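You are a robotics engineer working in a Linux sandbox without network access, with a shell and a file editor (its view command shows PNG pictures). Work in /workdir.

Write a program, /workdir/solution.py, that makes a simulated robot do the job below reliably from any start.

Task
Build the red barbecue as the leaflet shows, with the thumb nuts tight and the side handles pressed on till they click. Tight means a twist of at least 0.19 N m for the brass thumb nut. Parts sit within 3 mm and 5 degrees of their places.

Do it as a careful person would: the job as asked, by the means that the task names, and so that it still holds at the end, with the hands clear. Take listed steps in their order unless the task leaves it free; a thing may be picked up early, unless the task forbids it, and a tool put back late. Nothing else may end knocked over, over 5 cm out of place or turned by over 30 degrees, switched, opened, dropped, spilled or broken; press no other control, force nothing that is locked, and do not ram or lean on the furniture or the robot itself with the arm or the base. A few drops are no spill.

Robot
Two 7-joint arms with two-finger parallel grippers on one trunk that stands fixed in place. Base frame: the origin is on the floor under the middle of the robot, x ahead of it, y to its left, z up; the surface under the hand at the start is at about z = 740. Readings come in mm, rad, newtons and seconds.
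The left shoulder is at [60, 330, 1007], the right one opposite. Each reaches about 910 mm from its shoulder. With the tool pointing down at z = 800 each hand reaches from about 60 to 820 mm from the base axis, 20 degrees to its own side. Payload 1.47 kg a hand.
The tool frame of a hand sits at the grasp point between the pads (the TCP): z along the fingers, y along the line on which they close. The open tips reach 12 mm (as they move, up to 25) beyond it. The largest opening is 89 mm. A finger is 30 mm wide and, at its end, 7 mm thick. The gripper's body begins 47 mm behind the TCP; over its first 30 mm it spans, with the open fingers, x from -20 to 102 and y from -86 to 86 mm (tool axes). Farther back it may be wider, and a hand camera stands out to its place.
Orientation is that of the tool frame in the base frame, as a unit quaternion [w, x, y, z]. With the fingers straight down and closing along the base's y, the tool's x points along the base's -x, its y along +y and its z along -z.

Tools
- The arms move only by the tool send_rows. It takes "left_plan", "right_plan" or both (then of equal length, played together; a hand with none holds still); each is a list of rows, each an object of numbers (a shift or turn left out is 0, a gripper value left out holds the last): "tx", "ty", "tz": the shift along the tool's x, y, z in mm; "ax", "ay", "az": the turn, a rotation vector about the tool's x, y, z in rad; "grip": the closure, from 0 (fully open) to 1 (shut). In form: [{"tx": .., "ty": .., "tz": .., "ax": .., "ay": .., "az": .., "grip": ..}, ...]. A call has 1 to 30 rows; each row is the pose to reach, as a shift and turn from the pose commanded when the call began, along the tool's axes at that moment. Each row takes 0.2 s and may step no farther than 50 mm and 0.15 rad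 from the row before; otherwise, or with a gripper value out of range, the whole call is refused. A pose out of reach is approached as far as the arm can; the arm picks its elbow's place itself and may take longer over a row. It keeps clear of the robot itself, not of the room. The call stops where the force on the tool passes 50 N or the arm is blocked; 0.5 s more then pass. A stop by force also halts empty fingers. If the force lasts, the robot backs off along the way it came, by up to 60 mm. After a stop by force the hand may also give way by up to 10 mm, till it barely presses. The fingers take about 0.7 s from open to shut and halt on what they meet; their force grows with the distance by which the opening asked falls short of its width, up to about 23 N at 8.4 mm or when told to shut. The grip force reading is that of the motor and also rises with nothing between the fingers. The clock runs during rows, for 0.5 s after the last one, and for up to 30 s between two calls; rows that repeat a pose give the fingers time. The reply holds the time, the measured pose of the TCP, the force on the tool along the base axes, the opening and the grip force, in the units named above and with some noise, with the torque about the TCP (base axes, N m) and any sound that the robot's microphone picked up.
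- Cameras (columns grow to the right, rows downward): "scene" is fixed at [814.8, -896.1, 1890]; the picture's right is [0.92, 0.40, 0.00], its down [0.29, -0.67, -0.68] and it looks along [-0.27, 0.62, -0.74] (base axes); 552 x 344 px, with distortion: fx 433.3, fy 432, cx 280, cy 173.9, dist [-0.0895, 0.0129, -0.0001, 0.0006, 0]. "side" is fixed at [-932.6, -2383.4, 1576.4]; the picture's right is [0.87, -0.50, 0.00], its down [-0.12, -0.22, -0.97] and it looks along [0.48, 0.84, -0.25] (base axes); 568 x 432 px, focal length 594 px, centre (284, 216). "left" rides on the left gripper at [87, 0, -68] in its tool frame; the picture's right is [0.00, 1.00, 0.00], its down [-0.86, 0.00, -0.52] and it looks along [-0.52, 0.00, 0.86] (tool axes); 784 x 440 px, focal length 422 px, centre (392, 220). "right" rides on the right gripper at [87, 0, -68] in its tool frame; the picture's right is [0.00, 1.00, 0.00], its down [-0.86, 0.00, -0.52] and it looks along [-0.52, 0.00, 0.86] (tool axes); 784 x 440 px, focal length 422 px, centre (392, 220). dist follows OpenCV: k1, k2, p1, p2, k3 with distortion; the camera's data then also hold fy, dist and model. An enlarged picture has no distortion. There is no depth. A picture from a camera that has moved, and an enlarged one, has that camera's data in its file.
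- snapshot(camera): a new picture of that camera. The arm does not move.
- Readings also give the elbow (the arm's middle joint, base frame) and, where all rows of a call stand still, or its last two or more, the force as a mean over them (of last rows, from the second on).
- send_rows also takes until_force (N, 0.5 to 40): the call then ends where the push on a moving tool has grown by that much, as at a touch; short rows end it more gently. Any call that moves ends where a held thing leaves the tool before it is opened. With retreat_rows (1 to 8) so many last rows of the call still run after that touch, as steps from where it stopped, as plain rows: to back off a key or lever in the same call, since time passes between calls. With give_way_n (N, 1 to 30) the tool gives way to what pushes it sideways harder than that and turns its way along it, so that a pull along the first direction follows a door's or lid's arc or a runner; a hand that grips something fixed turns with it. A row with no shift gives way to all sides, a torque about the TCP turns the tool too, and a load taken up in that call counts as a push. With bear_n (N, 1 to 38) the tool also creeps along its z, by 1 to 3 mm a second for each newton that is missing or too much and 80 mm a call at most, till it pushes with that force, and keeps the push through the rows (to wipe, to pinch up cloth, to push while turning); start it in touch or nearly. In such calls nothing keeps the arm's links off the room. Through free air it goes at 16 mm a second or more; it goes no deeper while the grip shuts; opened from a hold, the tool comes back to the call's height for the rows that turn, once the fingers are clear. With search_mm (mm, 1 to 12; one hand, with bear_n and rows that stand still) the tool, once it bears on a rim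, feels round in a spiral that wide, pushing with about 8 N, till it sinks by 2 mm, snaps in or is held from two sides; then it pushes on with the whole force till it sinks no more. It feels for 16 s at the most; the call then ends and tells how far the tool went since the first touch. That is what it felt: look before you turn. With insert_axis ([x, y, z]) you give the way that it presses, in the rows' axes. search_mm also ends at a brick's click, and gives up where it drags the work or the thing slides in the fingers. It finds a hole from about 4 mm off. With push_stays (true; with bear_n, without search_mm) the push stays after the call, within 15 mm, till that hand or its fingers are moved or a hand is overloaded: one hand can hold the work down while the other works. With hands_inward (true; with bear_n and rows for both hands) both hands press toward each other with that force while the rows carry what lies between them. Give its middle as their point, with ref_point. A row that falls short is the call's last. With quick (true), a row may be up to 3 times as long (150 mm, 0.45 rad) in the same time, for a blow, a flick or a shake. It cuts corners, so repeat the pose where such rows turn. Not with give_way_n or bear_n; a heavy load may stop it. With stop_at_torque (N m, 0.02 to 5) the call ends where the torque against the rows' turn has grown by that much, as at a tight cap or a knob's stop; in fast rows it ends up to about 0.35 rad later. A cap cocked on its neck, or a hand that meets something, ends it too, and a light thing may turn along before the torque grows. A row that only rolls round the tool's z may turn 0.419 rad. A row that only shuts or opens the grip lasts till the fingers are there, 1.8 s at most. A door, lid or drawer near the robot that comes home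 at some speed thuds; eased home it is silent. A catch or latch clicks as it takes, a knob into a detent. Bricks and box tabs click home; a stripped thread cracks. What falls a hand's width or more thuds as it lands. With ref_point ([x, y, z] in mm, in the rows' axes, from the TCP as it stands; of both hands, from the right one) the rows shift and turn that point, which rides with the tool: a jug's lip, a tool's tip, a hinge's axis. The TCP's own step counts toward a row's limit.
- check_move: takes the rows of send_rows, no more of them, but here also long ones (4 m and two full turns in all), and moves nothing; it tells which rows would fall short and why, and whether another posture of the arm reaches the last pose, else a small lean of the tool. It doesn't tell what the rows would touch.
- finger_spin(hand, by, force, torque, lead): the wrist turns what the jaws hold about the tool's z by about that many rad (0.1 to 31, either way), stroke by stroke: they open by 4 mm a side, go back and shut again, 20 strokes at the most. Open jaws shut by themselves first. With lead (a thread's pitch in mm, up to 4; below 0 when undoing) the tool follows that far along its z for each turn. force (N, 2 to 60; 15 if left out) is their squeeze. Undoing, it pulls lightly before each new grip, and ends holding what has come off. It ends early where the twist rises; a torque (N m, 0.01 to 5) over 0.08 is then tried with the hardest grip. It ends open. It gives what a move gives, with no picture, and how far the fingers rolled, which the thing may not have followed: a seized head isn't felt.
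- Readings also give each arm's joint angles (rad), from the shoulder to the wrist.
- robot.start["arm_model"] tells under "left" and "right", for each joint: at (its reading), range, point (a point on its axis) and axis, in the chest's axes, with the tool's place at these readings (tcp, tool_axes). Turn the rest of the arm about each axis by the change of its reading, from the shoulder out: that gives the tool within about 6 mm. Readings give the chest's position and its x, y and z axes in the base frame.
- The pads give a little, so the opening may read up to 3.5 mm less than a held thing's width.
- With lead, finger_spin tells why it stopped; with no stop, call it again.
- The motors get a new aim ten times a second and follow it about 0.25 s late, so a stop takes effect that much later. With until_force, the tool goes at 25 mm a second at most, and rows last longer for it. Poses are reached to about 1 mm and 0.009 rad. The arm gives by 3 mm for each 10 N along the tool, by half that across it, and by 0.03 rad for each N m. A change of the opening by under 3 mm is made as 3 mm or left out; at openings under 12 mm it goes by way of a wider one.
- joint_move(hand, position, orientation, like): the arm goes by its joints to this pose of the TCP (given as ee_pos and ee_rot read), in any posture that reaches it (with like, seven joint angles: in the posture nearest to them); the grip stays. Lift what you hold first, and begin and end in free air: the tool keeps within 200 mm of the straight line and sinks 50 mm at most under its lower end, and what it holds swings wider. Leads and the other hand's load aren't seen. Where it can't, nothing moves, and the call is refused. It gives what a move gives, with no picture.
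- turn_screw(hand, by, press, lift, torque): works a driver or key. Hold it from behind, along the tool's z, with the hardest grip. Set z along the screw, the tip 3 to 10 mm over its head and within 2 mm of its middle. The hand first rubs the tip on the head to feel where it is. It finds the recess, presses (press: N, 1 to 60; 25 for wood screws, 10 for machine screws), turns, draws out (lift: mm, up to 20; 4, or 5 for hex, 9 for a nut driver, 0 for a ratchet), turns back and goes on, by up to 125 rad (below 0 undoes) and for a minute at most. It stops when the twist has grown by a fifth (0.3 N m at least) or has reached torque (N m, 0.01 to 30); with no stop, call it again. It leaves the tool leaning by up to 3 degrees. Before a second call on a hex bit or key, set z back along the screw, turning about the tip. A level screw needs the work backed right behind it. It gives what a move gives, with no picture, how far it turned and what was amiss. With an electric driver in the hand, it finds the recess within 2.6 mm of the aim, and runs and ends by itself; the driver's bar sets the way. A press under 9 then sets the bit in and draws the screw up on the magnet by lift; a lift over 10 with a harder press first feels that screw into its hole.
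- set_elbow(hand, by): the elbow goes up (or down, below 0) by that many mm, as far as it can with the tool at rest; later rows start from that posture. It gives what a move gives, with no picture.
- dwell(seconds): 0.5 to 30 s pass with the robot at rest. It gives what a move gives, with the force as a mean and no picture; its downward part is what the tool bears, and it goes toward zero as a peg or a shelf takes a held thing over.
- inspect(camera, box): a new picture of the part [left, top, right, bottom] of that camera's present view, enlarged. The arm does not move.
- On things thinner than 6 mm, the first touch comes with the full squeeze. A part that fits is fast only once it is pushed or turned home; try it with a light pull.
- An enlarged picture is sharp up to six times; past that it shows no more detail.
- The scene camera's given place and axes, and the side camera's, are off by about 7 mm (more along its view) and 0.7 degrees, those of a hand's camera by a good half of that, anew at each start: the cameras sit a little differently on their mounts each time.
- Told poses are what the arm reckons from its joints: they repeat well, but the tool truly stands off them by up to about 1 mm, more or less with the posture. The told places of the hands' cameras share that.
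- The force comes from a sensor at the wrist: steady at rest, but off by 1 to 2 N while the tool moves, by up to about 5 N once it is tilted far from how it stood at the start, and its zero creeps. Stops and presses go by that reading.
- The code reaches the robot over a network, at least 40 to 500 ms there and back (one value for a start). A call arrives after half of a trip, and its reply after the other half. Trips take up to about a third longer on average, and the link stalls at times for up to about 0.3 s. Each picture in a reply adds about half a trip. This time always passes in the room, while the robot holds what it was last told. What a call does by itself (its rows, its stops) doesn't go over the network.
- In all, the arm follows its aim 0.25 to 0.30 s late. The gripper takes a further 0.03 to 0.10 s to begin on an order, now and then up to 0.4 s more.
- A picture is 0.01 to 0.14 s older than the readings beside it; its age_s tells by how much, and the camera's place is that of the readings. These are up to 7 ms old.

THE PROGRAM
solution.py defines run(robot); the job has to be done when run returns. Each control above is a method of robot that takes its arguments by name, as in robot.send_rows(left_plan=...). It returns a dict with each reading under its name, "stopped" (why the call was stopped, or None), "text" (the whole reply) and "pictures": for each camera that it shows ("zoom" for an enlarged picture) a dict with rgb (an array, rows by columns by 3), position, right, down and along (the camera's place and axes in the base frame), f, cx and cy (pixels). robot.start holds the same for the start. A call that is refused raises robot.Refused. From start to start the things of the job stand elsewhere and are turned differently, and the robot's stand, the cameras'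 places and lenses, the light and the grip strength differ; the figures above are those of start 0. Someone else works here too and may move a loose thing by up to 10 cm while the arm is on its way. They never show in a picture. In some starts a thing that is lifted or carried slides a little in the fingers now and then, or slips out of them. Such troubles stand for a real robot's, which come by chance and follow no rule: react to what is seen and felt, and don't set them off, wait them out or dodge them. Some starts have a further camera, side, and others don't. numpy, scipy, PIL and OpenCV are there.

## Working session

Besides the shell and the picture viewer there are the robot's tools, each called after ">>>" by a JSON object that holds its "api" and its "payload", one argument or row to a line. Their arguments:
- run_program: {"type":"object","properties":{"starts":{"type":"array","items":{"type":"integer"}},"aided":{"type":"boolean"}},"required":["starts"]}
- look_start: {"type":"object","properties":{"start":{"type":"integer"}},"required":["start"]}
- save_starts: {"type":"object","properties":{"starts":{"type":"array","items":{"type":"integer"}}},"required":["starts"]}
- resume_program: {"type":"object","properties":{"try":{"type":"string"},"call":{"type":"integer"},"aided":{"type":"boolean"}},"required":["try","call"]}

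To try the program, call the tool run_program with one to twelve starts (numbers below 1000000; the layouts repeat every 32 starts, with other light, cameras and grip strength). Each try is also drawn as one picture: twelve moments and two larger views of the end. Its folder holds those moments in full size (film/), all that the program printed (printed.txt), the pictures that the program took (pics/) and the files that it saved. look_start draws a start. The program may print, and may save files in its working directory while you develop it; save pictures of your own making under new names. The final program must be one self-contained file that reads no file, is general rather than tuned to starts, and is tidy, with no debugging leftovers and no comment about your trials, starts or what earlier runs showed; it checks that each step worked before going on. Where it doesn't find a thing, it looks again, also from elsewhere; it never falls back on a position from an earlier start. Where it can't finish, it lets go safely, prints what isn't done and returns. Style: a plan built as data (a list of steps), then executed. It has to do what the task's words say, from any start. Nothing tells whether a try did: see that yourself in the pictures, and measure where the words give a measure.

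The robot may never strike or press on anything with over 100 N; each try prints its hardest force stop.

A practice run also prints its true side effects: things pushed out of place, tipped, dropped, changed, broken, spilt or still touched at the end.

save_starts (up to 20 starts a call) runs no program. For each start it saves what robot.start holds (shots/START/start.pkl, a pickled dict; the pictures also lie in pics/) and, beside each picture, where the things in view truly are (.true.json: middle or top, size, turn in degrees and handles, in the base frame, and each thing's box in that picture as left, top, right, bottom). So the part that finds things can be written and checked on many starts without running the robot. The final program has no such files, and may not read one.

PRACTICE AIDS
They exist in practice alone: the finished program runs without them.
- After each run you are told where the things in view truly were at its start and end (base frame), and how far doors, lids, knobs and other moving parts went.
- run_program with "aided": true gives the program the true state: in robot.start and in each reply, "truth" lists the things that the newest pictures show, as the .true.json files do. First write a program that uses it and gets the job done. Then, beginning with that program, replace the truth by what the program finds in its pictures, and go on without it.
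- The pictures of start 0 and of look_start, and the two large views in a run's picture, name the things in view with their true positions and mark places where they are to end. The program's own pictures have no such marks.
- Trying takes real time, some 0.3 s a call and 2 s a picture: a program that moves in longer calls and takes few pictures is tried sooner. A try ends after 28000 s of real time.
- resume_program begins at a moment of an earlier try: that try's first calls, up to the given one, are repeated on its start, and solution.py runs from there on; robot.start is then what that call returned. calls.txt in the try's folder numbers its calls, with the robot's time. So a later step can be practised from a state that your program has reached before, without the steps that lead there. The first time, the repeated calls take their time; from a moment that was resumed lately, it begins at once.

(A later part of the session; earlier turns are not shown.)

```bash
cd /workdir && cat src/30_kinematics.py src/40_arms.py src/50_bench.py
```

```text
# ---------------------------------------------------------------------------------------------
# Arm kinematics
# ---------------------------------------------------------------------------------------------

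SHOULDER = {hand: np.array([60.0, 330.0 * SIDE[hand], 1007.0]) for hand in HANDS}
UPPER_ARM = np.array([52.5, 0.0, 293.0])
FOREARM = np.array([-77.5, 0.0, 342.5])
WRIST_TO_TCP = np.array([-76.0, 0.0, 246.8])
JOINT_LOW = np.array([-3.054, -2.024, -3.054, -0.052, -3.054, -1.658, -3.054])
JOINT_HIGH = np.array([3.054, 2.059, 3.054, 3.159, 3.054, 3.106, 3.054])
HALF_TURN = pose(turn=(0, 0, np.pi))
CAMERA_TILT = 0.5441
CAMERA_IN_TOOL = pose((86.8, 0, -68.4), (0, -CAMERA_TILT, 0)) @ pose(turn=(0, 0, np.pi / 2))


def pointing_down(position, heading, lean=0.0, roll=0.0):
    """A tool pose with the camera towards the heading; leaning lifts the camera."""
    return flat(*position, heading) @ pose(turn=(np.pi + roll, 0, 0)) @ pose(turn=(0, lean, 0))


def looking_at(target, distance, heading, slant=0.0):
    """A tool pose whose camera sees the target clear of the fingers, from the side of the heading."""
    tool = pointing_down((0, 0, 0), heading, CAMERA_TILT - 0.16 - slant)
    eye = np.array([np.sin(slant) * np.cos(heading), np.sin(slant) * np.sin(heading), np.cos(slant)]) * distance
    return pose(target + eye - (tool @ CAMERA_IN_TOOL)[:3, 3]) @ tool


def joint_frames(hand, joints):
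    """The frames behind the seven joints; the last one is the tool's."""
    frames, frame = [], pose(SHOULDER[hand])
    links = ((0, 0, 0), (0, 0, 0), UPPER_ARM, FOREARM, (0, 0, 0), WRIST_TO_TCP * (1, 0, 0), WRIST_TO_TCP * (0, 0, 1))
    for index, (angle, link) in enumerate(zip(joints, links)):
        frame = frame @ pose(turn=(0, angle, 0) if index % 2 else (0, 0, -SIDE[hand] * angle)) @ pose(link)
        frames.append(frame)
    return frames[:-1] + [frame @ HALF_TURN]


def limb_points(hand, joints):
    """Points along the middle of the arm, from the elbow to the flange."""
    frames = joint_frames(hand, joints)
    return np.vstack([np.linspace(frames[2][:3, 3], frames[3][:3, 3], 7), frames[5][:3, 3],
                      carry(frames[6], (0, 0, -160))])


def best_posture(hand, tool, near=None, loyalty=0.01):
    """The most comfortable joint angles for a tool pose and their strain, or (None, inf).

    The wrist roll is swept over its range; the other joints follow from it in closed form.
    """
    roll = np.tile(np.linspace(-2.85, 2.85, 96), 2)
    branch = np.repeat([1.0, -1.0], 96)
    flange = (tool @ HALF_TURN)[:3, :3] @ Rotation.from_euler("z", -roll).as_matrix()
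    wrist = tool[:3, 3] - flange @ WRIST_TO_TCP - SHOULDER[hand]
    upper, fore, span = np.linalg.norm(UPPER_ARM), np.linalg.norm(FOREARM), np.linalg.norm(wrist, axis=1)
    bend = np.arccos(np.clip((span ** 2 - upper ** 2 - fore ** 2) / (2 * upper * fore), -1, 1))
    elbow = bend + np.arctan2(UPPER_ARM[0], UPPER_ARM[2]) - np.arctan2(FOREARM[0], FOREARM[2])
    unbend = Rotation.from_euler("y", -elbow).as_matrix()
    local = unbend @ UPPER_ARM + FOREARM
    hinge = flange[:, :, 1]
    towards = wrist - hinge * (wrist * hinge).sum(1, keepdims=True)
    share = local[:, 2] / np.maximum(np.linalg.norm(towards, axis=1), 1e-6)
    z = unit(towards) * share[:, None]
    z += np.cross(hinge, unit(towards)) * (branch * np.sqrt(np.clip(1 - share ** 2, 0, 1)))[:, None]
    x = unit((wrist - local[:, 2:] * z) / local[:, :1])
    forearm = np.stack([x, np.cross(z, x), z], axis=2)
    arm = forearm @ unbend
    hand_turn = forearm.transpose(0, 2, 1) @ flange
    first = np.arctan2(arm[:, 1, 2], arm[:, 0, 2])
    second = np.arccos(np.clip(arm[:, 2, 2], -1, 1))
    third = np.arctan2(arm[:, 2, 1], -arm[:, 2, 0])
    flip = np.abs(third) > np.pi / 2
    joints = np.c_[wrap(first + np.pi * flip), np.where(flip, -second, second), wrap(third + np.pi * flip), elbow,
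                   np.arctan2(-hand_turn[:, 0, 1], hand_turn[:, 1, 1]),
                   np.arctan2(-hand_turn[:, 2, 0], hand_turn[:, 2, 2]), roll]
    joints[:, ::2] *= -SIDE[hand]
    slack = np.minimum(joints - JOINT_LOW, JOINT_HIGH - joints).min(1)
    elbow_height = (arm @ UPPER_ARM)[:, 2]
    strain = (0.15 * joints[:, 4] ** 2 + 0.03 * joints[:, 2] ** 2 + 0.01 * roll ** 2
              + 2 * np.clip(0.6 - slack, 0, None) ** 2 + 3 * np.clip(0.6 - bend, 0, None) ** 2
              + np.clip(60 - elbow_height, 0, None) / 300 + np.clip(200 - span, 0, None) / 200)
    if near is not None:
        strain += loyalty * ((joints - near) ** 2).sum(1)
    strain[(np.abs(share) > 1) | (bend < 0.2) | (slack < 0.12) | (elbow_height < -90)
           | (np.abs(joints[:, 4]) > 2.0)] = np.inf
    best = np.argmin(strain)
    return (joints[best], strain[best]) if np.isfinite(strain[best]) else (None, np.inf)


# ---------------------------------------------------------------------------------------------
# Moving the arms
# ---------------------------------------------------------------------------------------------

ROW_KEYS = ("tx", "ty", "tz", "ax", "ay", "az")
MOST_ROWS = 30
GIVE = 0.35         # how far the arm gives for each newton along the tool


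class Trouble(Exception):
    """Something did not go as planned."""


def between(a, b, share):
    """The pose part of the way along the straight line and the shortest turn from a to b."""
    result = a @ pose(turn=turn_of(inverse(a) @ b) * share)
    result[:3, 3] = a[:3, 3] + (b[:3, 3] - a[:3, 3]) * share
    return result


def subdivided(start, waypoints, step, turn):
    poses = []
    for end in waypoints:
        distance, angle = apart(start, end)
        count = int(max(distance / step, angle / turn)) + 1
        poses += [between(start, end, (index + 1) / count) for index in range(count)]
        start = end
    return poses


def closure(opening):
    return float(np.clip(1 - opening / 88.7, 0, 1))


def rows_for(start, poses, openings=()):
    rows = [dict(zip(ROW_KEYS, map(float, twist_of(inverse(start) @ goal)))) for goal in poses]
    for row, opening in zip(rows, openings):
        row["grip"] = closure(opening)
    return rows


class Arms:
    """The robot's controls, in terms of poses in the base frame."""

    def __init__(self, robot):
        self.robot = robot
        self.state = dict(robot.start)
        self.aim = {hand: self.tool(hand) for hand in HANDS}
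        self.heard = ""

    def call(self, control, **arguments):
        try:
            reply = getattr(self.robot, control)(**arguments)
        except self.robot.Refused as refusal:
            raise Trouble(f"{control} was refused: {refusal}") from refusal
        self.state.update(reply)
        self.heard += f"{reply.get('heard', '')} "
        return reply

    def tool(self, hand):
        w, x, y, z = self.state[f"{hand}_ee_rot"]
        return pose(self.state[f"{hand}_ee_pos"], Rotation.from_quat([x, y, z, w]).as_rotvec())

    def joints(self, hand):
        return np.array(self.state[f"{hand}_joint angles"])

    def force(self, hand):
        return np.array(self.state[f"{hand}_contact_force"])

    def opening(self, hand):
        return self.state[f"{hand}_gripper_width"]

    def send(self, hand, poses, openings=(), **options):
        """Sends one call's rows; tells why the hand stopped short, if it did."""
        start = self.aim[hand]
        reply = self.call("send_rows", **{f"{hand}_plan": rows_for(start, poses, openings)}, **options)
        stop = reply["stopped"] or ("out of reach" if "out of reach" in reply["text"] else None)
        tool, self.aim[hand] = self.tool(hand), poses[-1]
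        if stop:
            self.aim[hand] = min(subdivided(start, poses, 0.3, 0.004), key=lambda passed: np.dot(apart(passed, tool), (1, 80)))
        elif "bear_n" in options:
            sunk = (inverse(poses[-1]) @ tool)[2, 3] + GIVE * options["bear_n"]
            self.aim[hand] = poses[-1] @ flat(0, 0, sunk)
        if "search_mm" in options or (stop and apart(self.aim[hand], tool)[0] > 3):
            self.aim[hand] = tool
        return stop

    def move(self, hand, *waypoints, step=35.0, turn=0.14, **options):
        """Goes through the waypoints on straight lines; tells why it stopped short, if it did."""
        poses = subdivided(self.aim[hand], waypoints, step, turn) + [waypoints[-1]]
        while poses:
            count = next((index for index, goal in enumerate(poses[:MOST_ROWS])
                          if apart(self.aim[hand], goal)[1] > 2.8), MOST_ROWS)
            stop = self.send(hand, poses[:count], **options)
            if stop:
                return stop
            poses = poses[count:]
        return None

    def swing(self, hand, tool, joints):
        """Goes by the joints to a pose in free air, in the posture nearest to these angles."""
        x, y, z, w = map(float, Rotation.from_matrix(tool[:3, :3]).as_quat())
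        stop = self.call("joint_move", hand=hand, position=tool[:3, 3].tolist(), orientation=[w, x, y, z],
                         like=joints.tolist())["stopped"]
        self.aim[hand] = self.tool(hand) if stop else tool
        return stop

    def grip(self, hand, opening):
        self.call("send_rows", **{f"{hand}_plan": [{"grip": closure(opening)}]})


# ---------------------------------------------------------------------------------------------
# Getting about and looking
# ---------------------------------------------------------------------------------------------

HOME = {hand: pointing_down((330, 380 * SIDE[hand], 1080), 0) for hand in HANDS}
ASIDE = {hand: pointing_down((200, 440 * SIDE[hand], 1260), 0) for hand in HANDS}
HEADINGS = np.arange(12) * np.pi / 6
LIMB_RADIUS = 62.0
ROOM, ELBOW_ROOM = 20.0, 45.0      # the gaps that a travelling arm keeps from things and from the other arm


@dataclass(eq=False)
class Part(Thing):
    kind: Kind = None
    step: object = None     # the step whose seat it is in
    fastened: bool = False


class Bench(Arms):
    """The arms, and what is known of the things around them."""

    def __init__(self, robot):
        super().__init__(robot)
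        self.mounts = {hand: np.eye(4) for hand in HANDS}
        self.held = {}
        self.firebox = self.table = self.leaflet = self.board = None
        self.parts = []
        self.pedestals = [Thing(PEDESTAL, flat(*SHOULDER[hand][:2], TABLE_Z)) for hand in HANDS]

    def things(self, *without):
        """All that stands on the table, as far as it is known."""
        known = [self.firebox, self.firebox and Thing(KNOBS, self.firebox.pose), self.leaflet, self.board, *self.parts]
        return [thing for thing in known if thing and thing not in without]

    def obstacles(self, *without):
        room = [Thing(WALL_AND_SHELF, self.table.pose)] if self.table else []
        return self.things(*without) + room + self.pedestals

    def gripper(self, hand, tool=None):
        return Thing(gripper_model(round(self.opening(hand)), True), self.tool(hand) if tool is None else tool)

    def grippers_in_sight(self, hand, tool):
        """What the hand's camera has before it of both grippers, with the hand at this pose."""
        return [Thing(gripper_model(round(self.opening(hand)), False), tool), self.gripper(OTHER[hand])]

    def sight(self, hand, tool):
        return Sight(tool @ CAMERA_IN_TOOL @ self.mounts[hand], self.grippers_in_sight(hand, tool))

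    def room(self, hand, tool, joints, enough):
        """The gap that the arm and its load would keep from the room, if smaller than enough."""
        load, obstacles = [self.gripper(hand, tool)], self.obstacles()
        if hand in self.held:
            part, in_hand = self.held[hand]
            load.append(part.at(tool @ in_hand))
            obstacles.remove(part)
        for thing in load:
            enough = min(clearance(thing, obstacles, enough), thing.probes()[:, 2].min() - TABLE_Z)
        return self.limb_room(hand, joints, enough)

    def limb_room(self, hand, joints, enough):
        limb, loads = limb_points(hand, joints), [part for part, _ in self.held.values()]
        return min(thing.distance(limb, enough + LIMB_RADIUS)
                   for thing in self.obstacles(*loads) if thing not in self.pedestals) - LIMB_RADIUS if self.table else enough

    def arm_points(self, hand, tool, joints):
        points = [limb_points(hand, joints), carry(tool, [(0, 0, -90), (70, 0, -80), (0, 0, -25)])]
        if hand in self.held:
            part, in_hand = self.held[hand]
            ends = np.linspace(part.model.low, part.model.high, 5) * (1, 0, 1)
            points.append(carry(tool @ in_hand, ends))
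        return np.vstack(points)

    def elbow_room(self, hand, tool, joints, other_poses=()):
        """The gap that the arm would keep from the other one, at these poses or else where that is."""
        other = OTHER[hand]
        stances = [(at, best_posture(other, at)[0]) for at in other_poses] or [(self.tool(other), self.joints(other))]
        theirs = np.vstack([self.arm_points(other, *stance) for stance in stances if stance[1] is not None])
        return cdist(self.arm_points(hand, tool, joints), theirs).min() - 2 * LIMB_RADIUS

    def way_out(self, hand, tool, level, loyalty):
        """The tool poses and postures from this pose into the open at the level: up, then towards the robot if need be."""
        def stance(at):
            return at, best_posture(hand, at, self.joints(hand), loyalty)[0]

        rise = max(level - tool[2, 3], 0)
        ups = (stance(raised(tool, min(rise, height))) for height in (rise, 90, 60, 30, 0))
        knee = next((up for up in ups if up[1] is not None), None)
        inward = unit((SHOULDER[hand] * (5, 0.5, 0) - tool[:3, 3]) * (1, 1, 0))
        for back in (0, 30, 60, 120) if knee else ():
            end = stance(pose(back * inward + rise * UP) @ tool)
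            if end[1] is not None and self.room(hand, *end, ROOM) >= ROOM:
                least = self.room(hand, *knee, ROOM) - 1
                line = [stance(at) for at in subdivided(knee[0], [end[0]], 20, 1)[:-1]]
                if all(joints is not None and self.room(hand, at, joints, ROOM) >= least for at, joints in line):
                    return [knee, end]
        return None

    def route(self, hand, goal):
        """The lowest clear way to the goal: its straight beginning, the swing of the joints, and its straight end."""
        start = self.aim[hand]
        least = min(ELBOW_ROOM, self.elbow_room(hand, start, self.joints(hand))) - 5
        joints = best_posture(hand, goal, self.joints(hand))[0]
        if joints is None or self.elbow_room(hand, goal, joints) < ELBOW_ROOM - 5:
            return None
        for level in sorted({start[2, 3], goal[2, 3], *np.arange(min(start[2, 3], goal[2, 3]) + 30, 1210, 30)}):
            out = self.way_out(hand, start, level, 1.0)
            into = out and self.way_out(hand, goal, level, 0.01)
            if into:
                (first, leaving), (last, arriving) = out[-1], into[-1]
                count = int(max(apart(first, last)[0] / 30, np.abs(arriving - leaving).max() / 0.12)) + 2
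                swing = [(joint_frames(hand, joints)[-1], joints) for joints in np.linspace(leaving, arriving, count)[1:-1]]
                if (all(self.elbow_room(hand, *stance) >= least for stance in out + swing + into)
                        and all(self.room(hand, *stance, ROOM) >= ROOM for stance in swing[::-1])):
                    return [out[0][0], first], swing + into[-1:], [into[0][0], goal]
        return None

    def follow(self, hand, goal):
        """Goes to the goal if there is a clear way; tells whether there was."""
        def straight(waypoints):
            waypoints = [end for start, end in zip([self.aim[hand]] + waypoints, waypoints) if apart(start, end)[0] > 0.01]
            return self.move(hand, *waypoints) if waypoints else None

        if np.allclose(self.aim[hand], goal):
            return True
        route = self.route(hand, goal)
        if route is None:
            return False
        beginning, stances, end = route
        stop = straight(beginning)
        try:
            stop = stop or self.swing(hand, *stances[-1])
        except Trouble:
            stop = self.move(hand, *(tool for tool, _ in stances))
        stop = stop or straight(end)
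        if stop and stop != "out of reach":
            raise Trouble(f"the {hand} arm was stopped on its way: {stop}")
        return not stop

    def travel(self, hand, goal):
        """Takes the hand through free air to the goal, with the other hand out of the way if need be."""
        if self.follow(hand, goal):
            return
        for mover, rest in ((OTHER[hand], HOME), (OTHER[hand], ASIDE), (hand, HOME), (OTHER[hand], ASIDE)):
            if self.follow(mover, rest[mover]) and self.follow(hand, goal):
                return
        raise Trouble(f"the {hand} arm has no clear way to {goal[:3, 3].round()}")

    def go_home(self):
        for hand in sorted(HANDS, key=lambda hand: -SIDE[hand] * self.aim[hand][1, 3]):
            self.travel(hand, HOME[hand])

    def viewpoint(self, hand, target, distances, fault, headings=HEADINGS, other_poses=()):
        """The tool pose for looking at the target whose strain and fault are least, or None."""
        options = []
        for distance, heading, slant in itertools.product(distances, headings, (-0.6, -0.3, 0.0, 0.3, 0.6, 0.9)):
            tool = looking_at(target, distance, heading, slant)
            joints, strain = best_posture(hand, tool, self.joints(hand))
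            if joints is not None:
                options.append((strain, tool, joints))
        best, least = None, np.inf
        for strain, tool, joints in sorted(options, key=lambda option: option[0]):
            if (strain < least and self.room(hand, tool, joints, 45) >= 45
                    and self.elbow_room(hand, tool, joints, other_poses or [HOME[OTHER[hand]]]) > ELBOW_ROOM):
                cost = strain + fault(self.sight(hand, tool))
                if cost < least:
                    best, least = tool, cost
        return best, least

    def snap(self, hand, zoom_on=None):
        """A picture of the hand's camera; enlarged, if points are given that it has to show."""
        if zoom_on is None:
            picture = self.call("snapshot", camera=hand)["pictures"][hand]
        else:
            sight = self.sight(hand, self.tool(hand))
            pixels = sight.pixels(zoom_on).clip(0, sight.size)
            half = sight.size / 2 * np.clip((np.ptp(pixels, axis=0) / sight.size).max(), 1 / 4, 1)
            middle = ((pixels.min(0) + pixels.max(0)) / 2).clip(half, sight.size - half)
            box = np.r_[middle - half, middle + half].round().astype(int).tolist()
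            picture = self.call("inspect", camera=hand, box=box)["pictures"]["zoom"]
        return View(picture, hand, self.mounts[hand], self.grippers_in_sight(hand, self.tool(hand)))
```

```bash
cd /workdir && cat src/60_survey.py src/70_planner.py
```

```text
# ---------------------------------------------------------------------------------------------
# Knowing where everything is
# ---------------------------------------------------------------------------------------------

def area(centre, half, z, step=30.0):
    """Points on a level rectangle."""
    xs, ys = (np.linspace(middle - size, middle + size, int(2 * size / step) + 2) for middle, size in zip(centre, half))
    return np.array([(x, y, z) for x in xs for y in ys])


class Surveyor(Bench):
    """Finds the things on the table, and finds them again when they have moved."""

    def look(self, target, distances, fault, hands=HANDS, headings=HEADINGS, zoom_on=None):
        """A picture of the target from where the fault is least."""
        choices = [(hand, *self.viewpoint(hand, target, distances, fault, headings))
                   for hand in hands if hand not in self.held]
        hand, tool, _ = min(choices, key=lambda choice: choice[2])
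        if tool is None:
            raise Trouble(f"no hand can look at {target.round()}")
        self.travel(hand, tool)
        return self.snap(hand, zoom_on)

    def look_round(self, part, count, earlier=()):
        """Enlarged pictures of a part from different sides."""
        target, blockers, views = part.middle(), self.things(part), list(earlier)
        points = part.probes()[::len(part.model.probes) // 60 + 1]
        size = np.linalg.norm(part.model.high - part.model.low)

        def fault(sight):
            ray = unit(sight.camera[:3, 3] - target)
            repeats = sum(max(0.0, 0.8 - np.linalg.norm(ray - unit(view.camera[:3, 3] - target))) for view in views)
            return 5 * (1 - sight.shows(points, blockers).mean()) + (1 - ray[2]) + 2.5 * repeats

        for _ in range(count):
            views.append(self.look(target, (270 + size / 3,), fault, zoom_on=surroundings(points, 35)))
        return views

    def cover(self, views, points, enough):
        """Adds pictures to the views until all these points have been seen well enough from above."""
        blockers = [thing for thing in self.things() if thing not in self.parts]

        def worth(sight):
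            return sight.shows(points, blockers) * unit(sight.camera[:3, 3] - points)[:, 2] ** 2

        hidden = np.any([thing.model.hides(carry(inverse(thing.pose), points), 1e5 * UP, 12) for thing in blockers], 0)
        lack = np.where(hidden, 0, enough - sum(map(worth, views))).clip(0)
        near = np.exp(-(cdist(points, points) / 120) ** 2)
        while (near @ lack ** 2).max() > 0.8:
            worst = np.argmax(near @ lack ** 2)
            target, total = points[worst], lack.sum()
            focus = lack * (0.3 + near[worst])
            hand = "left" if target[1] > 0 else "right"
            views.append(self.look(target, (400,), lambda sight: 6 * (1 - worth(sight) @ focus / focus.sum()), [hand]))
            lack = (lack - worth(views[-1])).clip(0)
            if lack.sum() > total - 3:
                lack[near[worst] > 0.4] = 0
        return views

    def find_firebox(self, spots):
        """Looks for the firebox from above these spots in turn; gives the picture that showed it."""
        for hand, spot in itertools.product(HANDS, spots):
            self.travel(hand, looking_at((*spot, TABLE_Z), 470, 0, -0.1))
            view, guess = self.snap(hand), Thing(FIREBOX, flat(*spot, TABLE_Z))
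            poses = scan(guess, [view], [], grid((150, 10), (200, 10), 0, 0, 0, (0.4, 0.05)), 10, count=4)
            found = best_fit(guess, poses, [view], [], (10, 10, 8, 0.01, 0.01, 0.05), (8, 4, 2, 1))
            if found.match > 0.45:
                self.firebox = Thing(FIREBOX, flat(*found.pose[:2, 3], TABLE_Z, yaw_of(found.pose)))
                return view
        raise Trouble("the firebox isn't to be seen")

    def look_into_firebox(self, hand, heading):
        points = carry(self.firebox.pose, area((0, 40 * SIDE[hand]), (120, 140), 90))
        target = points.mean(0)

        def fault(sight):
            return 4 * (1 - sight.shows(points, []).mean()) + 3 * (1 - unit(sight.camera[:3, 3] - target)[2])

        return self.look(target, (300, 380), fault, [hand], heading + np.array([-0.4, 0, 0.4]))

    def calibrate_cameras(self, views):
        """Calibrates the cameras on the firebox; tells whether several views of each agree."""
        calibrate(self.firebox, views, self.mounts, True)
        return min(calibrate(self.firebox, views, self.mounts, False).values()) >= 2

    def find_table_and_leaflet(self, views):
        covers = self.things(self.leaflet)
        chart = Chart(TABLE_Z, self.table.pose[:3, 3], (520, 750), 5)
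        wood = chart.tone(views, self.table, covers, "wood")
        for _, self.table.pose in chart.places_by_tone(TABLE, np.arange(-5, 6) * 0.02, wood, 40, 1):
            self.leaflet.pose = self.table.pose @ flat(160, 0)
        poses = scan(self.leaflet, views, covers, grid((80, 4), (80, 4), 0, 0, 0, (0.12, 0.02)), 4)
        self.leaflet.pose = best_fit(self.leaflet, poses, views, covers, (10, 10, 0, 0, 0, 0.02), (6, 3, 1.5)).pose

    def over_table(self, points, margin):
        return (np.abs(carry(inverse(self.table.pose), points)[..., :2]) < TABLE.high[:2] - margin).all(-1)

    def missing(self, kind):
        return kind.count - sum(part.kind is kind for part in self.parts)

    def find_parts(self, views):
        """Adds the parts that are still missing and that the views show on the table."""
        centre, half = self.table.pose[:3, 3], TABLE.high[:2] + (15, 100)
        for kind in filter(self.missing, KINDS):
            if kind is not POST:
                beds = [part for part in self.parts if kind is NUT and part.kind is not NUT and not part.step]
                poses = find_lying(kind, self.missing(kind), views, self.table, self.things(self.board, *beds), centre, half)
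            else:
                found = find_board(views, self.things(self.board), centre, half)
                self.board = Thing(BOARD, settled(Thing(BOARD, found.pose))) if found.match > 0.42 else None
                poses = [self.board.pose @ hole for hole in BOARD_HOLES if self.board]
            self.parts += [Part(kind.model, place, kind) for place in poses]

    def parts_on_firebox(self):
        loads = [part for part, _ in self.held.values()]
        return [part for part in self.parts if part not in loads and part.middle()[2] > TABLE_Z + 40
                and (np.abs(carry(inverse(self.firebox.pose), part.middle())[:2]) < (160, 240)).all()]

    def shift_firebox(self, new_pose):
        for part in self.parts_on_firebox():
            part.pose = new_pose @ inverse(self.firebox.pose) @ part.pose
        self.firebox.pose = new_pose

    def inspect_nut(self, part):
        views = self.look_round(part, 2)
        centre = brass_spot(views, self.table, self.things(self.board, *self.parts), part.middle(), 16)
        seen = fit_nut(centre, views, self.things(part))
        if not seen.convinces():
            raise Trouble("the thumb nut isn't where it was")
        part.pose = seen.pose

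    def review(self, views):
        """Corrects the poses of the loose parts that the views show, and forgets those that have gone."""
        for part in [part for part in self.parts if not part.step]:
            blockers = self.things(part)
            showing = [view for view in views if view.shows(part.probes(), blockers).mean() > 0.6]
            if showing:
                seen = fit(part, showing, blockers, LYING[0], (3, 1.5, 1), pose(part.middle()))
                if seen.convinces():
                    part.pose = settled(part.at(seen.pose))
                else:
                    self.parts.remove(part)

    def look_again(self, spot):
        """Looks round this spot, and farther while a part is missing, for things that have moved."""
        self.call("send_rows", left_plan=[{"grip": 1.0}], right_plan=[{"grip": 1.0}])
        points, views = carry(self.table.pose, area((0, 0), TABLE.high[:2] - 10, 10, 40)), []
        for radius, enough in ((220, 1.4), (1500, 1.4), (1500, 2.8)):
            self.cover(views, points[np.linalg.norm((points - spot)[:, :2], axis=1) < radius], enough)
            self.review(views)
            self.find_parts(views)
            if not any(map(self.missing, KINDS)):
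                return

    def survey(self):
        """Finds the firebox, calibrates both cameras on it, and finds all the other things."""
        self.call("send_rows", left_plan=[{"grip": 1.0}], right_plan=[{"grip": 1.0}])
        self.go_home()
        views = [self.find_firebox(((560, 90), (520, 230), (560, -60)))]
        self.leaflet = Thing(LEAFLET, self.firebox.pose @ flat(150, 0))
        self.table = Thing(TABLE, flat(*self.firebox.pose[:2, 3], TABLE_Z))
        self.cover(views, carry(self.table.pose, area((20, 0), TABLE.high[:2] - 20, 10, 40)), 1.0)
        for headings in ((np.pi / 2, -np.pi / 2), (0.0, np.pi), (0.8, -0.8)):
            views += [self.look_into_firebox(hand, heading) for hand in HANDS for heading in headings]
            if self.calibrate_cameras(views):
                break
        else:
            raise Trouble("the cameras could not be calibrated on the firebox")
        self.find_table_and_leaflet(views)
        for enough in (1.4, 2.8, 4.2):
            self.cover(views, carry(self.table.pose, area((0, 0), TABLE.high[:2] - 10, 10, 40)), enough)
            self.find_parts(views)
            if not any(map(self.missing, KINDS)):
                break
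        return views


def surroundings(points, margin):
    """The corners of a box round the points."""
    return np.array(list(itertools.product(*zip(points.min(0) - margin, points.max(0) + margin))))


# ---------------------------------------------------------------------------------------------
# Choosing hands and holds
# ---------------------------------------------------------------------------------------------

PLAY = 6.0          # how much wider than a part the fingers open, at the least
MOST_COST = 7.0


@functools.cache
def holds_of(kind):
    """The costs and the tool poses, in the part's frame, of the ways to hold it; the cheapest first."""
    tip, holds = fingertip(kind.width), []
    pad = np.array([(x, 0, tip - z) for x in range(-15, 16) for z in range(43)])
    for heading, (rank, along) in itertools.product((0, np.pi)[:1 + (kind.turns == 1)], enumerate(kind.holds)):
        cost = 0.15 * rank + 0.05 * heading
        for lean in np.arange(-15, 16) * 0.1:
            tool = pointing_down((0, 0, 0), heading, lean)
            points = carry(tool, pad)
            lift = kind.sides[0] - points[:, 2].min()
            touch = points[points[:, 2] + lift <= kind.sides[1]].mean(0)
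            holds.append((cost + 1.2 * abs(lean), flat(along - touch[0], 0, lift) @ tool))
        for lean, share, side in itertools.product(np.arange(-31, 32) * 0.1, (0.25, 0.75), (0, -11, 11)):
            if not kind.turns or (abs(lean) < 1.2 and not rank):
                spot = (along, 0, np.interp(share, (0, 1), kind.sides))
                holds.append((cost + 1.5 + 0.4 * abs(lean) + 0.03 * abs(side),
                              pointing_down(spot, heading, lean) @ flat(side, 0, 4 - tip)))
    return sorted(holds, key=lambda hold: hold[0])


@functools.cache
def presses_of(kind):
    """The costs and the tool poses, in the part's frame, that have the shut fingertips on the middle of its top."""
    top, presses = np.r_[(kind.model.low + kind.model.high)[:2] / 2, kind.model.high[2]], []
    for lean, heading in itertools.product((0, 0.25, -0.25, 0.5, -0.5, 0.75, 1.0), HEADINGS):
        tool = pointing_down((0, 0, 0), heading, lean)
        corners = carry(tool, gripper_model(0, False).corners)
        presses.append((0.6 * abs(lean), pose(top - corners[corners[:, 2] < corners[:, 2].min() + 0.5].mean(0)) @ tool))
    return presses


@functools.cache
def spins(count):
    return np.array([flat(0, 0, 0, 2 * np.pi * index / count) for index in range(count)])


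def alike(kind, place):
    """The poses in which a part looks the same as at this one."""
    return place @ spins(kind.turns or 24)


def nearest_alike(part, place):
    """The pose nearest to the part's own in which it looks the same as at this one."""
    turn = yaw_of(inverse(place) @ part.pose)
    return place @ flat(0, 0, 0, turn - wrap(turn, 2 * np.pi / part.kind.turns) if part.kind.turns else turn)


@dataclass
class Way:
    """How a hand moves a part from one pose to another."""
    cost: float
    part: Part = None
    hand: str = None
    hold: np.ndarray = None
    start: np.ndarray = None
    end: np.ndarray = None
    dragged: bool = False


class Planner(Surveyor):
    """Works out which hand takes which part, and how."""

    def __init__(self, robot):
        super().__init__(robot)
        self.misses = []        # tool poses at which the fingers failed to take a part

    def gap(self, part, tool, opening):
        """The room round the gripper on its way to this pose, up to 8 mm; open, it comes from above, shut from behind."""
        gripper, obstacles = Thing(gripper_model(round(opening), True), tool), self.obstacles(part)
        gap = 8.0
        for height in (0, 14, 40):
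            before = raised(tool, height) if opening else tool @ flat(0, 0, -height)
            gap = clearance(gripper.at(before), obstacles, gap) if gap > 0 else gap
        return gap

    def effort(self, hand, part, tool, opening, limit):
        """The cost of working on the part with the tool at this pose; inf if that can't be done within the limit."""
        joints, strain = best_posture(hand, tool)
        extra = max(-SIDE[hand] * tool[1, 3], 0) / 500 + 1.5 * sum(
            np.dot(apart(tool, miss), (1, 50)) < 12 for miss in self.misses)
        if strain + extra >= limit:
            return np.inf
        above, strain_above = best_posture(hand, raised(tool, 90), joints, 0.1)
        if (above is None or self.limb_room(hand, joints, 15) < 15
                or self.elbow_room(hand, raised(tool, 90), above, [ASIDE[OTHER[hand]]]) < ELBOW_ROOM):
            return np.inf
        gap = self.gap(part, tool, opening)
        return max(strain, strain_above) + 0.02 * (8 - gap) ** 2 + extra if gap > 0.5 else np.inf

    def stance(self, hand, part, place, hold):
        """The least cost of holding the part at this place, and its pose for that."""
        kind = part.kind
        on_stud = kind is NUT and place[2, 3] > TABLE_Z + BURNER_SEAT and tilt_of(place) < 0.01
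        places = alike(kind, place)[::12 if on_stud else 1]
        tools = places @ hold
        lowest = (tools[:, 2, :3] @ gripper_model(round(kind.width), True).corners.T).min(1) + tools[:, 2, 3]
        handy = ((tools[:, 2, 2] < 0.1) & (np.abs(tools[:, 2, 1]) < 0.6) & (lowest > TABLE_Z + 0.8)
                 & (np.linalg.norm(tools[:, :3, 3] - WRIST_TO_TCP[2] * tools[:, :3, 2] - SHOULDER[hand], axis=1) < 730))
        best = (np.inf, None)
        for turned in sorted(places[handy], key=lambda turned: best_posture(hand, turned @ hold)[1]):
            cost = self.effort(hand, part, turned @ hold, kind.width + PLAY, best[0])
            best = (cost, turned) if cost < best[0] else best
        return best

    def best_way(self, parts, goal, memo, turners=(), limit=MOST_COST):
        """The cheapest way to move one of the parts, rather an early one, to the goal.

        If hands are named that are to turn it there, one of these takes it, with little lean.
        """
        def stance(part, place):
            key = (hand, id(part), id(hold), place.tobytes())
            if key not in memo:
                memo[key] = self.stance(hand, part, place, hold)
            return memo[key]

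        best = Way(limit)
        for (cost, hold), hand in itertools.product(holds_of(parts[0].kind)[:7 if turners else None], turners or HANDS):
            for rank, part in enumerate(parts):
                spent = cost + 0.4 * rank
                if spent < best.cost:
                    taking, start = stance(part, part.pose)
                    if spent + taking < best.cost:
                        setting, end = stance(part, goal)
                        if spent + taking + setting < best.cost:
                            best = Way(spent + taking + setting, part, hand, hold, start, end)
        return best

    def free_spots(self, part, tilt=0.0):
        """Poses on the table with room round them, those handy for both hands first."""
        middle = (part.model.low + part.model.high) / 2
        spots = carry(self.table.pose, area((0, 0), TABLE.high[:2] - 60, 0, 25))
        far = np.max([np.linalg.norm(spots - SHOULDER[hand], axis=1) for hand in HANDS], axis=0)
        yaws = np.arange(4 if tilt else 1 + (part.kind.turns > 0)) * np.pi / 2
        taken, obstacles, room = [], self.obstacles(part), 45 if tilt else 22
        for spot in spots[np.argsort(far)]:
            if all(np.linalg.norm(spot - other) > 60 for other in taken):
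                places = [on_table(part, flat(*spot, yaw) @ pose(turn=(0, tilt, 0)) @ pose(-middle)) for yaw in yaws]
                places = [place for place in places if all(
                    clearance(part.at(raised(place, height)), obstacles, room) >= room for height in (0, 40, 80))]
                taken += [spot] * bool(places)
                yield from places

    def halting_way(self, parts, goal, turners, halts, memo, limit):
        """The way to a halt from which the part can be taken on to the goal."""
        best = Way(limit)
        for part in parts:
            for halt in itertools.chain(halts, itertools.islice(self.free_spots(part), 8)):
                first = self.best_way([part], halt, memo, limit=best.cost - 1.2)
                if first.part:
                    start, part.pose = part.pose, halt
                    first.cost += 1.2 + self.best_way([part], goal, memo, turners, best.cost - 1.2 - first.cost).cost
                    part.pose = start
                    best = first if first.cost < best.cost - 0.01 else best
        return best

    def slides_of(self, part):
        """The lengths and the ends of the straight ways over the table that are free for a part, the shortest first."""
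        obstacles, slides = self.obstacles(part), []
        for heading in np.arange(24) * np.pi / 12 + yaw_of(self.table.pose):
            for length in np.arange(15, 260, 15):
                moved = part.at(pose((length * np.cos(heading), length * np.sin(heading), 0)) @ part.pose)
                if not self.over_table(moved.middle(), 35) or clearance(moved, obstacles, 4) < 4:
                    break
                slides.append((length, moved.pose))
        return sorted(slides, key=lambda slide: slide[0])

    def dragging_way(self, part):
        """The way to drag a part, with the fingertips on its top, to where it is easy to take."""
        def ease(place, limit):
            return min([limit] + [cost + self.stance(hand, part, place, hold)[0] for cost, hold in plain for hand in HANDS])

        plain = [(cost, hold) for cost, hold in holds_of(part.kind) if cost < 1][::9]
        best = Way(ease(part.pose, MOST_COST) - 1.0)
        for length, end in self.slides_of(part):
            spent = length / 120 + (ease(end, best.cost) if length / 120 < best.cost else 0)
            for (cost, press), hand in itertools.product(presses_of(part.kind), HANDS):
                worst, limit = 0, (best.cost - spent) * 3 - cost
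                for share in np.linspace(0, 1, length // 40 + 2):
                    if worst < limit:
                        worst = max(worst, self.effort(hand, part, between(part.pose, end, share) @ press, 0, limit))
                if worst < limit:
                    best = Way(spent + (cost + worst) / 3, part, hand, press, part.pose, end, True)
        return best

    def righting_way(self, part, memo):
        """The way to turn a round part so far that it falls from its head on its side, or from its side on its foot."""
        best = Way(2 * MOST_COST)
        for halt in itertools.islice(self.free_spots(part, 1.83 if tilt_of(part.pose) > 2.2 else 0.26), 16):
            way = self.best_way([part], halt, memo, limit=best.cost)
            best = way if way.part else best
        return best

    def next_way(self, parts, goal, turners, halts):
        """The way to the goal or else one that makes that easier, and whether it leads to the goal."""
        memo = {}
        best = direct = self.best_way(parts, goal, memo, turners)
        if best.cost > 2.0:
            way = self.halting_way(parts, goal, turners, halts, memo, best.cost)
            best = way if way.part else best
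        for part in parts:
            lying = part.pose[2, 3] < TABLE_Z + 3 and tilt_of(part.pose) < 0.1
            if lying and best.cost > 3.5 and not best.dragged:
                way = self.dragging_way(part)
                best = way if way.part else best
            if not best.part and not part.kind.turns and tilt_of(part.pose) > 1.0:
                best = self.righting_way(part, memo)
        if not best.part:
            raise Trouble(f"no hand can take a {parts[0].kind.name} to its place")
        return best, best is direct
```

```bash
cd /workdir && cat src/80_fitter.py
```

```text
# ---------------------------------------------------------------------------------------------
# Taking and setting parts
# ---------------------------------------------------------------------------------------------

# How far a thing is likely to be off along and about the axes of a frame, and how far at the most.
LYING = (3, 3, 0.7, 0.003, 0.003, 0.03), (10, 10, 0, 0, 0, 0.08)
IN_HAND = (2, 1, 2, 0.006, 0.05, 0.01), (20, 0, 12, 0, 0.25, 0)
SETTLED = (0.5, 0.5, 0.7, 0.003, 0.03, 0.003), (4, 0, 8, 0, 0.15, 0)
SEATED = (0.4, 0.4, 0.3, 0.002, 0.002, 0.003), (2, 2, 8, 0.1, 0.1, 0)
STANDING = (1.5, 1.5, 0, 0, 0, 0.005), (10, 10, 0, 0, 0, 0.03)
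TOLERANCE = 2.8


def misfit(part, seat, standoff=0.0):
    """How far the part is from its seat, or from the stretch of this length above it; a turn counts too."""
    seat = nearest_alike(part, seat)
    ends = np.array([part.model.low, part.model.high]) * (part.kind.turns > 0, 0, 0)
    shifts = carry(part.pose, ends) - carry(seat, ends)
    shifts[:, 2] = (shifts[:, 2] - shifts[:, 2].clip(0, standoff)) * min(1, 12 / part.kind.lead)
    return max(np.linalg.norm(shifts, axis=1).max(), 35 * apart(part.pose, seat)[1])


def hover_height(part, place):
    """How high over its seat a part is clear of the firebox."""
    return max(TABLE_Z + FIREBOX.high[2] + 20 - place[2, 3], part.kind.lead + 20)


class Handler(Planner):
    """Moves parts."""

    def __init__(self, robot):
        super().__init__(robot)
        self.way = None         # the latest way that was begun
        self.lookout = None     # the watching hand's pose, what it has to see, and its view before the part came

    def load(self, hand):
        """The part in the hand, with its pose brought up to date."""
        part, in_hand = self.held[hand]
        part.pose = self.tool(hand) @ in_hand
        return part

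    def tool_for(self, hand, place, height=0.0):
        """The tool pose that has the part in the hand so high over this place."""
        return raised(place, height) @ inverse(self.held[hand][1])

    def go(self, hand, *waypoints, **options):
        stop = self.move(hand, *waypoints, **options)
        if stop:
            raise Trouble(f"the {hand} hand was stopped: {stop}")

    def over(self, part, tool, height):
        """The tool pose, raised until the fingertips are so high over the part."""
        tips = carry(tool, gripper_model(round(part.kind.width), False).corners)
        return raised(tool, part.probes()[:, 2].max() - tips[:, 2].min() + height)

    def hover(self, hand, part, hold, opening):
        """Goes to above a hold on a resting part, and looks where exactly the part is."""
        self.grip(hand, opening)
        self.travel(hand, self.over(part, part.pose @ hold, 30 + 0.5 * max(part.radius() - 60, 0)))
        seen = locate(part, [self.snap(hand)], self.things(part), *LYING, pose(part.middle()))
        if not seen.convinces():
            raise Trouble(f"the {part.kind.name} isn't where it was")
        part.pose = seen.pose

    def take(self, way):
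        hand, part, kind = way.hand, way.part, way.part.kind
        part.pose = way.start
        self.hover(hand, part, way.hold, kind.width + PLAY + 4)
        tool = part.pose @ way.hold
        self.misses.append(tool)
        if self.gap(part, tool, kind.width + PLAY + 4) < 1:
            self.grip(hand, kind.width + PLAY)
        self.go(hand, self.over(part, tool, 10))
        if self.move(hand, tool, step=4.0, until_force=6):
            if apart(self.tool(hand), tool)[0] > 3:
                raise Trouble(f"the fingers met something on their way round the {kind.name}")
            self.go(hand, raised(self.aim[hand], 1.5))
        self.grip(hand, 0)
        if not self.grips(hand, kind):
            raise Trouble(f"the fingers didn't close on the {kind.name}")
        self.held[hand] = (part, inverse(self.aim[hand]) @ part.pose)
        self.go(hand, raised(self.aim[hand], max(20, kind.lead + 5)), step=5.0, until_force=18)
        self.misses.pop()

    def grips(self, hand, kind):
        return -4.5 < self.opening(hand) - kind.width < 2

    def let_go(self, hand):
        part = self.load(hand)
        self.grip(hand, part.kind.width + PLAY)
        del self.held[hand]

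    def rise_from(self, hand, part):
        self.go(hand, self.over(part, self.aim[hand], 30), step=10.0)

    def touch_top(self, hand, part, press):
        """Sets the shut fingertips on a part's top."""
        self.hover(hand, part, press @ flat(0, 0, -40), 0)
        tool = part.pose @ press
        self.misses.append(tool)
        self.go(hand, tool @ flat(0, 0, -40), tool @ flat(0, 0, -8), step=5.0, until_force=8)
        if not self.move(hand, tool @ flat(0, 0, 12), step=1.2, until_force=4):
            raise Trouble(f"the fingertips didn't meet the {part.kind.name}")

    def leave_top(self, hand):
        clear = raised(self.aim[hand], 14)
        self.go(hand, clear, clear @ flat(0, 0, -30), step=10.0)

    def drag(self, way):
        """Slides a part over the table."""
        self.touch_top(way.hand, way.part, way.hold)
        pressing, slide = raised(self.aim[way.hand], -3.5), way.end @ inverse(way.start)
        self.go(way.hand, pressing, slide @ pressing, step=6.0)
        self.leave_top(way.hand)
        way.part.pose = slide @ way.part.pose

    def put_down(self, hand, place):
        """Sets the part in the hand on the table."""
        part = self.held[hand][0]
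        self.travel(hand, self.tool_for(hand, place, 30))
        if not self.move(hand, self.tool_for(hand, place, -40), step=2.5, until_force=4):
            raise Trouble(f"the {part.kind.name} didn't come to rest on the table")
        self.let_go(hand)
        self.rise_from(hand, part)
        part.pose = on_table(part, part.pose)

    def post_lookout(self, way):
        """Takes the other hand to where its camera will tell most about the part at the end of the way."""
        hand, other, tool = way.hand, OTHER[way.hand], way.end @ way.hold
        part, blockers = way.part.at(way.end), self.things(way.part)
        gripper = Thing(gripper_model(round(way.part.kind.width), True), tool)
        frame, hover = pose(part.middle()), hover_height(way.part, way.end)
        lever = np.array([1, 1, 1, part.radius(), part.radius(), part.radius() * (way.part.kind.turns > 0) + 1e-3])

        def knowledge(sight):
            points, tangents = visible_edges(part, sight, blockers, 60)
            motion = sight.motion(points, tangents, frame)[2] / sight.scale(points) / lever if len(points) else np.zeros((1, 6))
            return motion.T @ motion

        fingers = Thing(gripper_model(round(way.part.kind.width), False), tool)
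        known = knowledge(Sight(tool @ CAMERA_IN_TOOL, [fingers])) + 0.1 * np.eye(6)

        def fault(sight):
            seen = knowledge(Sight(sight.camera, [sight.grippers[0], gripper]))
            doubt = np.sqrt(np.diag(np.linalg.inv(known + seen))[:6 if way.part.kind.turns else 5].sum())
            return 3 * doubt + np.linalg.norm(sight.camera[:3, 3] - frame[:3, 3]) / 500

        stance, _ = self.viewpoint(other, part.middle() + UP * hover / 3, (300 + part.radius() / 2, 480), fault,
                                   other_poses=[tool, raised(tool, hover), raised(tool, hover + 50)])
        self.lookout = None
        if stance is not None:
            self.travel(other, stance)
            zone = surroundings(np.vstack([part.probes(), part.probes() + UP * hover]), 40)
            self.lookout = (stance, zone, self.snap(other, zone))

    def measure(self, hand, part, doubt, frame):
        """Finds a part at the firebox, near this hand, in the pictures of both hands."""
        views = [self.snap(hand)]
        if self.lookout and self.follow(OTHER[hand], self.lookout[0]):
            views.append(self.snap(OTHER[hand], self.lookout[1]))
        blockers = self.things(self.firebox)
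        firebox = locate(self.firebox, views, blockers, *STANDING, self.firebox.pose)
        if firebox.match < 0.25:
            raise Trouble("the firebox isn't where it was")
        self.shift_firebox(firebox.pose)
        for view in views:
            seen = fit(self.firebox, [view], blockers, (1, 1, 1, 0.003, 0.003, 0.003), (1.5, 0.8, 0.4), view.camera)
            if seen.match > 0.3:
                view.camera = self.firebox.pose @ inverse(seen.pose) @ view.camera
        for view in views[1:]:
            view.before = self.lookout[2]
        seen = locate(part, views, self.things(part), *doubt, frame)
        if not seen.convinces():
            raise Trouble(f"the {part.kind.name} isn't where it should be")
        part.pose = seen.pose

    def measure_load(self, hand, doubt):
        part = self.load(hand)
        if not self.grips(hand, part.kind):
            raise Trouble(f"the {part.kind.name} isn't in the fingers any more")
        self.measure(hand, part, doubt, self.tool(hand) @ flat(0, 0, 15))
        self.held[hand] = (part, inverse(self.tool(hand)) @ part.pose)

    def height_over(self, hand, place):
        return (self.load(hand).middle() - self.load(hand).at(place).middle())[2]

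    def push(self, hand, force, rows, **options):
        """Bears straight down with this force."""
        self.send(hand, [self.aim[hand]] * rows, bear_n=force, insert_axis=(-self.aim[hand][2, :3]).tolist(), **options)

    def seat(self, hand, seat, standoff):
        """Lines the part in the hand up by sight, and lowers it to no more than the standoff over a seat in the firebox."""
        part, place = self.load(hand), self.firebox.pose @ seat
        self.travel(hand, self.tool_for(hand, place, hover_height(part, place)))
        self.measure_load(hand, IN_HAND)
        self.misses.append(self.tool_for(hand, place))
        for attempt in range(4):
            place = nearest_alike(part, self.firebox.pose @ seat)
            if self.gap(part, self.tool_for(hand, place), part.kind.width) < -1.5:
                break
            entry = part.kind.lead + 4
            self.go(hand, self.tool_for(hand, place, max(self.height_over(hand, place), entry)), step=10.0)
            if not self.move(hand, self.tool_for(hand, place, entry), step=5.0, until_force=8):
                self.move(hand, self.tool_for(hand, place, -8), step=1.2, until_force=7)
            if attempt and standoff + 1.5 < self.height_over(hand, place) < entry:
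                self.push(hand, 9.0, 2, search_mm=3)
            self.measure_load(hand, SETTLED)
            if misfit(part, self.firebox.pose @ seat, standoff) < TOLERANCE:
                self.misses.pop()
                return
            self.go(hand, raised(self.aim[hand], max(entry - self.height_over(hand, place), 5)), step=4.0, until_force=18)
        raise Trouble(f"the {part.kind.name} doesn't go into its seat")


# ---------------------------------------------------------------------------------------------
# Fastening parts
# ---------------------------------------------------------------------------------------------

NUT_TORQUE = 0.2
NUT_OPENING = 29.0


@dataclass
class Stroke:
    """A turn of the nut that keeps the fingers clear of the tent brackets and the burner."""
    angle: float        # to either side
    rows: int
    offset: float       # of the fingers' middle from the stud, towards the knobs
    height: float       # of the fingertips over the table

    def poses(self, axis, heading, lean):
        """The tool poses of the stroke about this axis on the table."""
        tips = (-self.offset, 0, self.height + 15 * np.sin(lean))
        tool = pointing_down(tips, heading, lean * np.cos(heading)) @ flat(0, 0, -fingertip(NUT.width))
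        return [axis @ flat(0, 0, 0, angle) @ tool for angle in np.linspace(self.angle, -self.angle, self.rows + 1)]


RUNNING, TESTING, TIGHTENING = Stroke(0.42, 6, 8.5, 69.5), Stroke(0.3, 12, 6.0, 67.0), Stroke(0.3, 5, 6.0, 67.0)


def least_lean(hand, axis):
    """How far the hand has to lean to reach a nut on this axis."""
    for lean in np.arange(7) * 0.05:
        if all(best_posture(hand, tool)[1] < 0.8 for tool in RUNNING.poses(axis, 0.0, lean)[::3]):
            return lean
    return np.inf


class Fastener(Handler):
    """Turns the nuts and presses the handles."""

    def stud_under(self, place):
        return flat(*place[:2, 3], TABLE_Z, yaw_of(self.firebox.pose))

    def turners(self, place):
        """The hands that can best turn a nut at this place."""
        leans = {hand: least_lean(hand, self.stud_under(place)) for hand in HANDS}
        return tuple(hand for hand in HANDS if leans[hand] <= min(leans.values()))

    def start_thread(self, hand):
        """Turns the nut in the hand into its thread, until it holds against a light pull."""
        axis = self.stud_under(self.load(hand).pose)
        pressing = raised(self.aim[hand], -1.2)

        def turned(angle):
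            return axis @ flat(0, 0, 0, angle) @ inverse(axis) @ pressing

        for angle in (0.2, 0.3, 0.3):
            self.go(hand, turned(angle), turned(-angle), step=2.0, turn=0.1)
            if self.move(hand, raised(turned(-angle), 6), step=0.6, until_force=3):
                return
            self.go(hand, raised(turned(angle), 6))
        raise Trouble("the thumb nut doesn't take the thread")

    def stroke_poses(self, hand, axis, stroke):
        return stroke.poses(axis, 0.0 if self.aim[hand][:3, 0] @ axis[:3, 0] > 0 else np.pi, least_lean(hand, axis))

    def strokes(self, hand, axis, stroke, count, **options):
        """Turns the nut on this axis with so many strokes; tells whether its twist stopped them."""
        forth = self.stroke_poses(hand, axis, stroke)
        if not np.allclose(self.aim[hand], forth[0]):
            self.go(hand, forth[0], step=4.0)
        stop = self.send(hand, (forth + forth[::-1]) * count, np.repeat([0, NUT_OPENING] * count, len(forth)), **options)
        if stop:
            self.grip(hand, NUT_OPENING)
        if stop and "torque" not in stop:
            raise Trouble(f"turning the nut was stopped: {stop}")
        return bool(stop)

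    def screw(self, hand, part):
        """Runs the nut between the open fingers down its stud and tightens it."""
        axis = self.stud_under(part.pose)
        running = TIGHTENING if least_lean(hand, axis) else RUNNING
        for _ in range(int(13 / running.angle)):
            if (self.strokes(hand, axis, running, 2, stop_at_torque=NUT_TORQUE)
                    and self.strokes(hand, axis, TESTING, 1, stop_at_torque=NUT_TORQUE)):
                self.strokes(hand, axis, TIGHTENING, 2)
                self.go(hand, self.stroke_poses(hand, axis, TESTING)[TESTING.rows // 2])
                part.fastened = True
                return
        raise Trouble("the nut doesn't come tight")

    def reach_round(self, part):
        """Puts the open fingers of a hand round a nut on its stud; tells which hand."""
        axis, hand = self.stud_under(part.pose), self.turners(part.pose)[0]
        tool = TESTING.poses(axis, 0.0, least_lean(hand, axis))[TESTING.rows // 2]
        self.travel(hand, self.over(part, tool, 30))
        self.grip(hand, NUT_OPENING)
        self.go(hand, tool, step=4.0, until_force=6)
        return hand

    def click(self, hand, part, forces):
        """Pushes the part down with these forces in turn until it clicks."""
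        for force in forces:
            if not part.fastened:
                self.push(hand, force, 6)
                part.fastened = "snap" in self.heard or "click" in self.heard

    def press(self, part):
        """Presses a part home that rests on its pegs."""
        _, hand, press = min(((cost + self.effort(hand, part, part.pose @ press, 0, MOST_COST), hand, press)
                              for cost, press in presses_of(part.kind) for hand in HANDS), key=lambda choice: choice[0])
        self.touch_top(hand, part, press)
        self.click(hand, part, (20.0, 34.0))
        self.leave_top(hand)
        return hand
```

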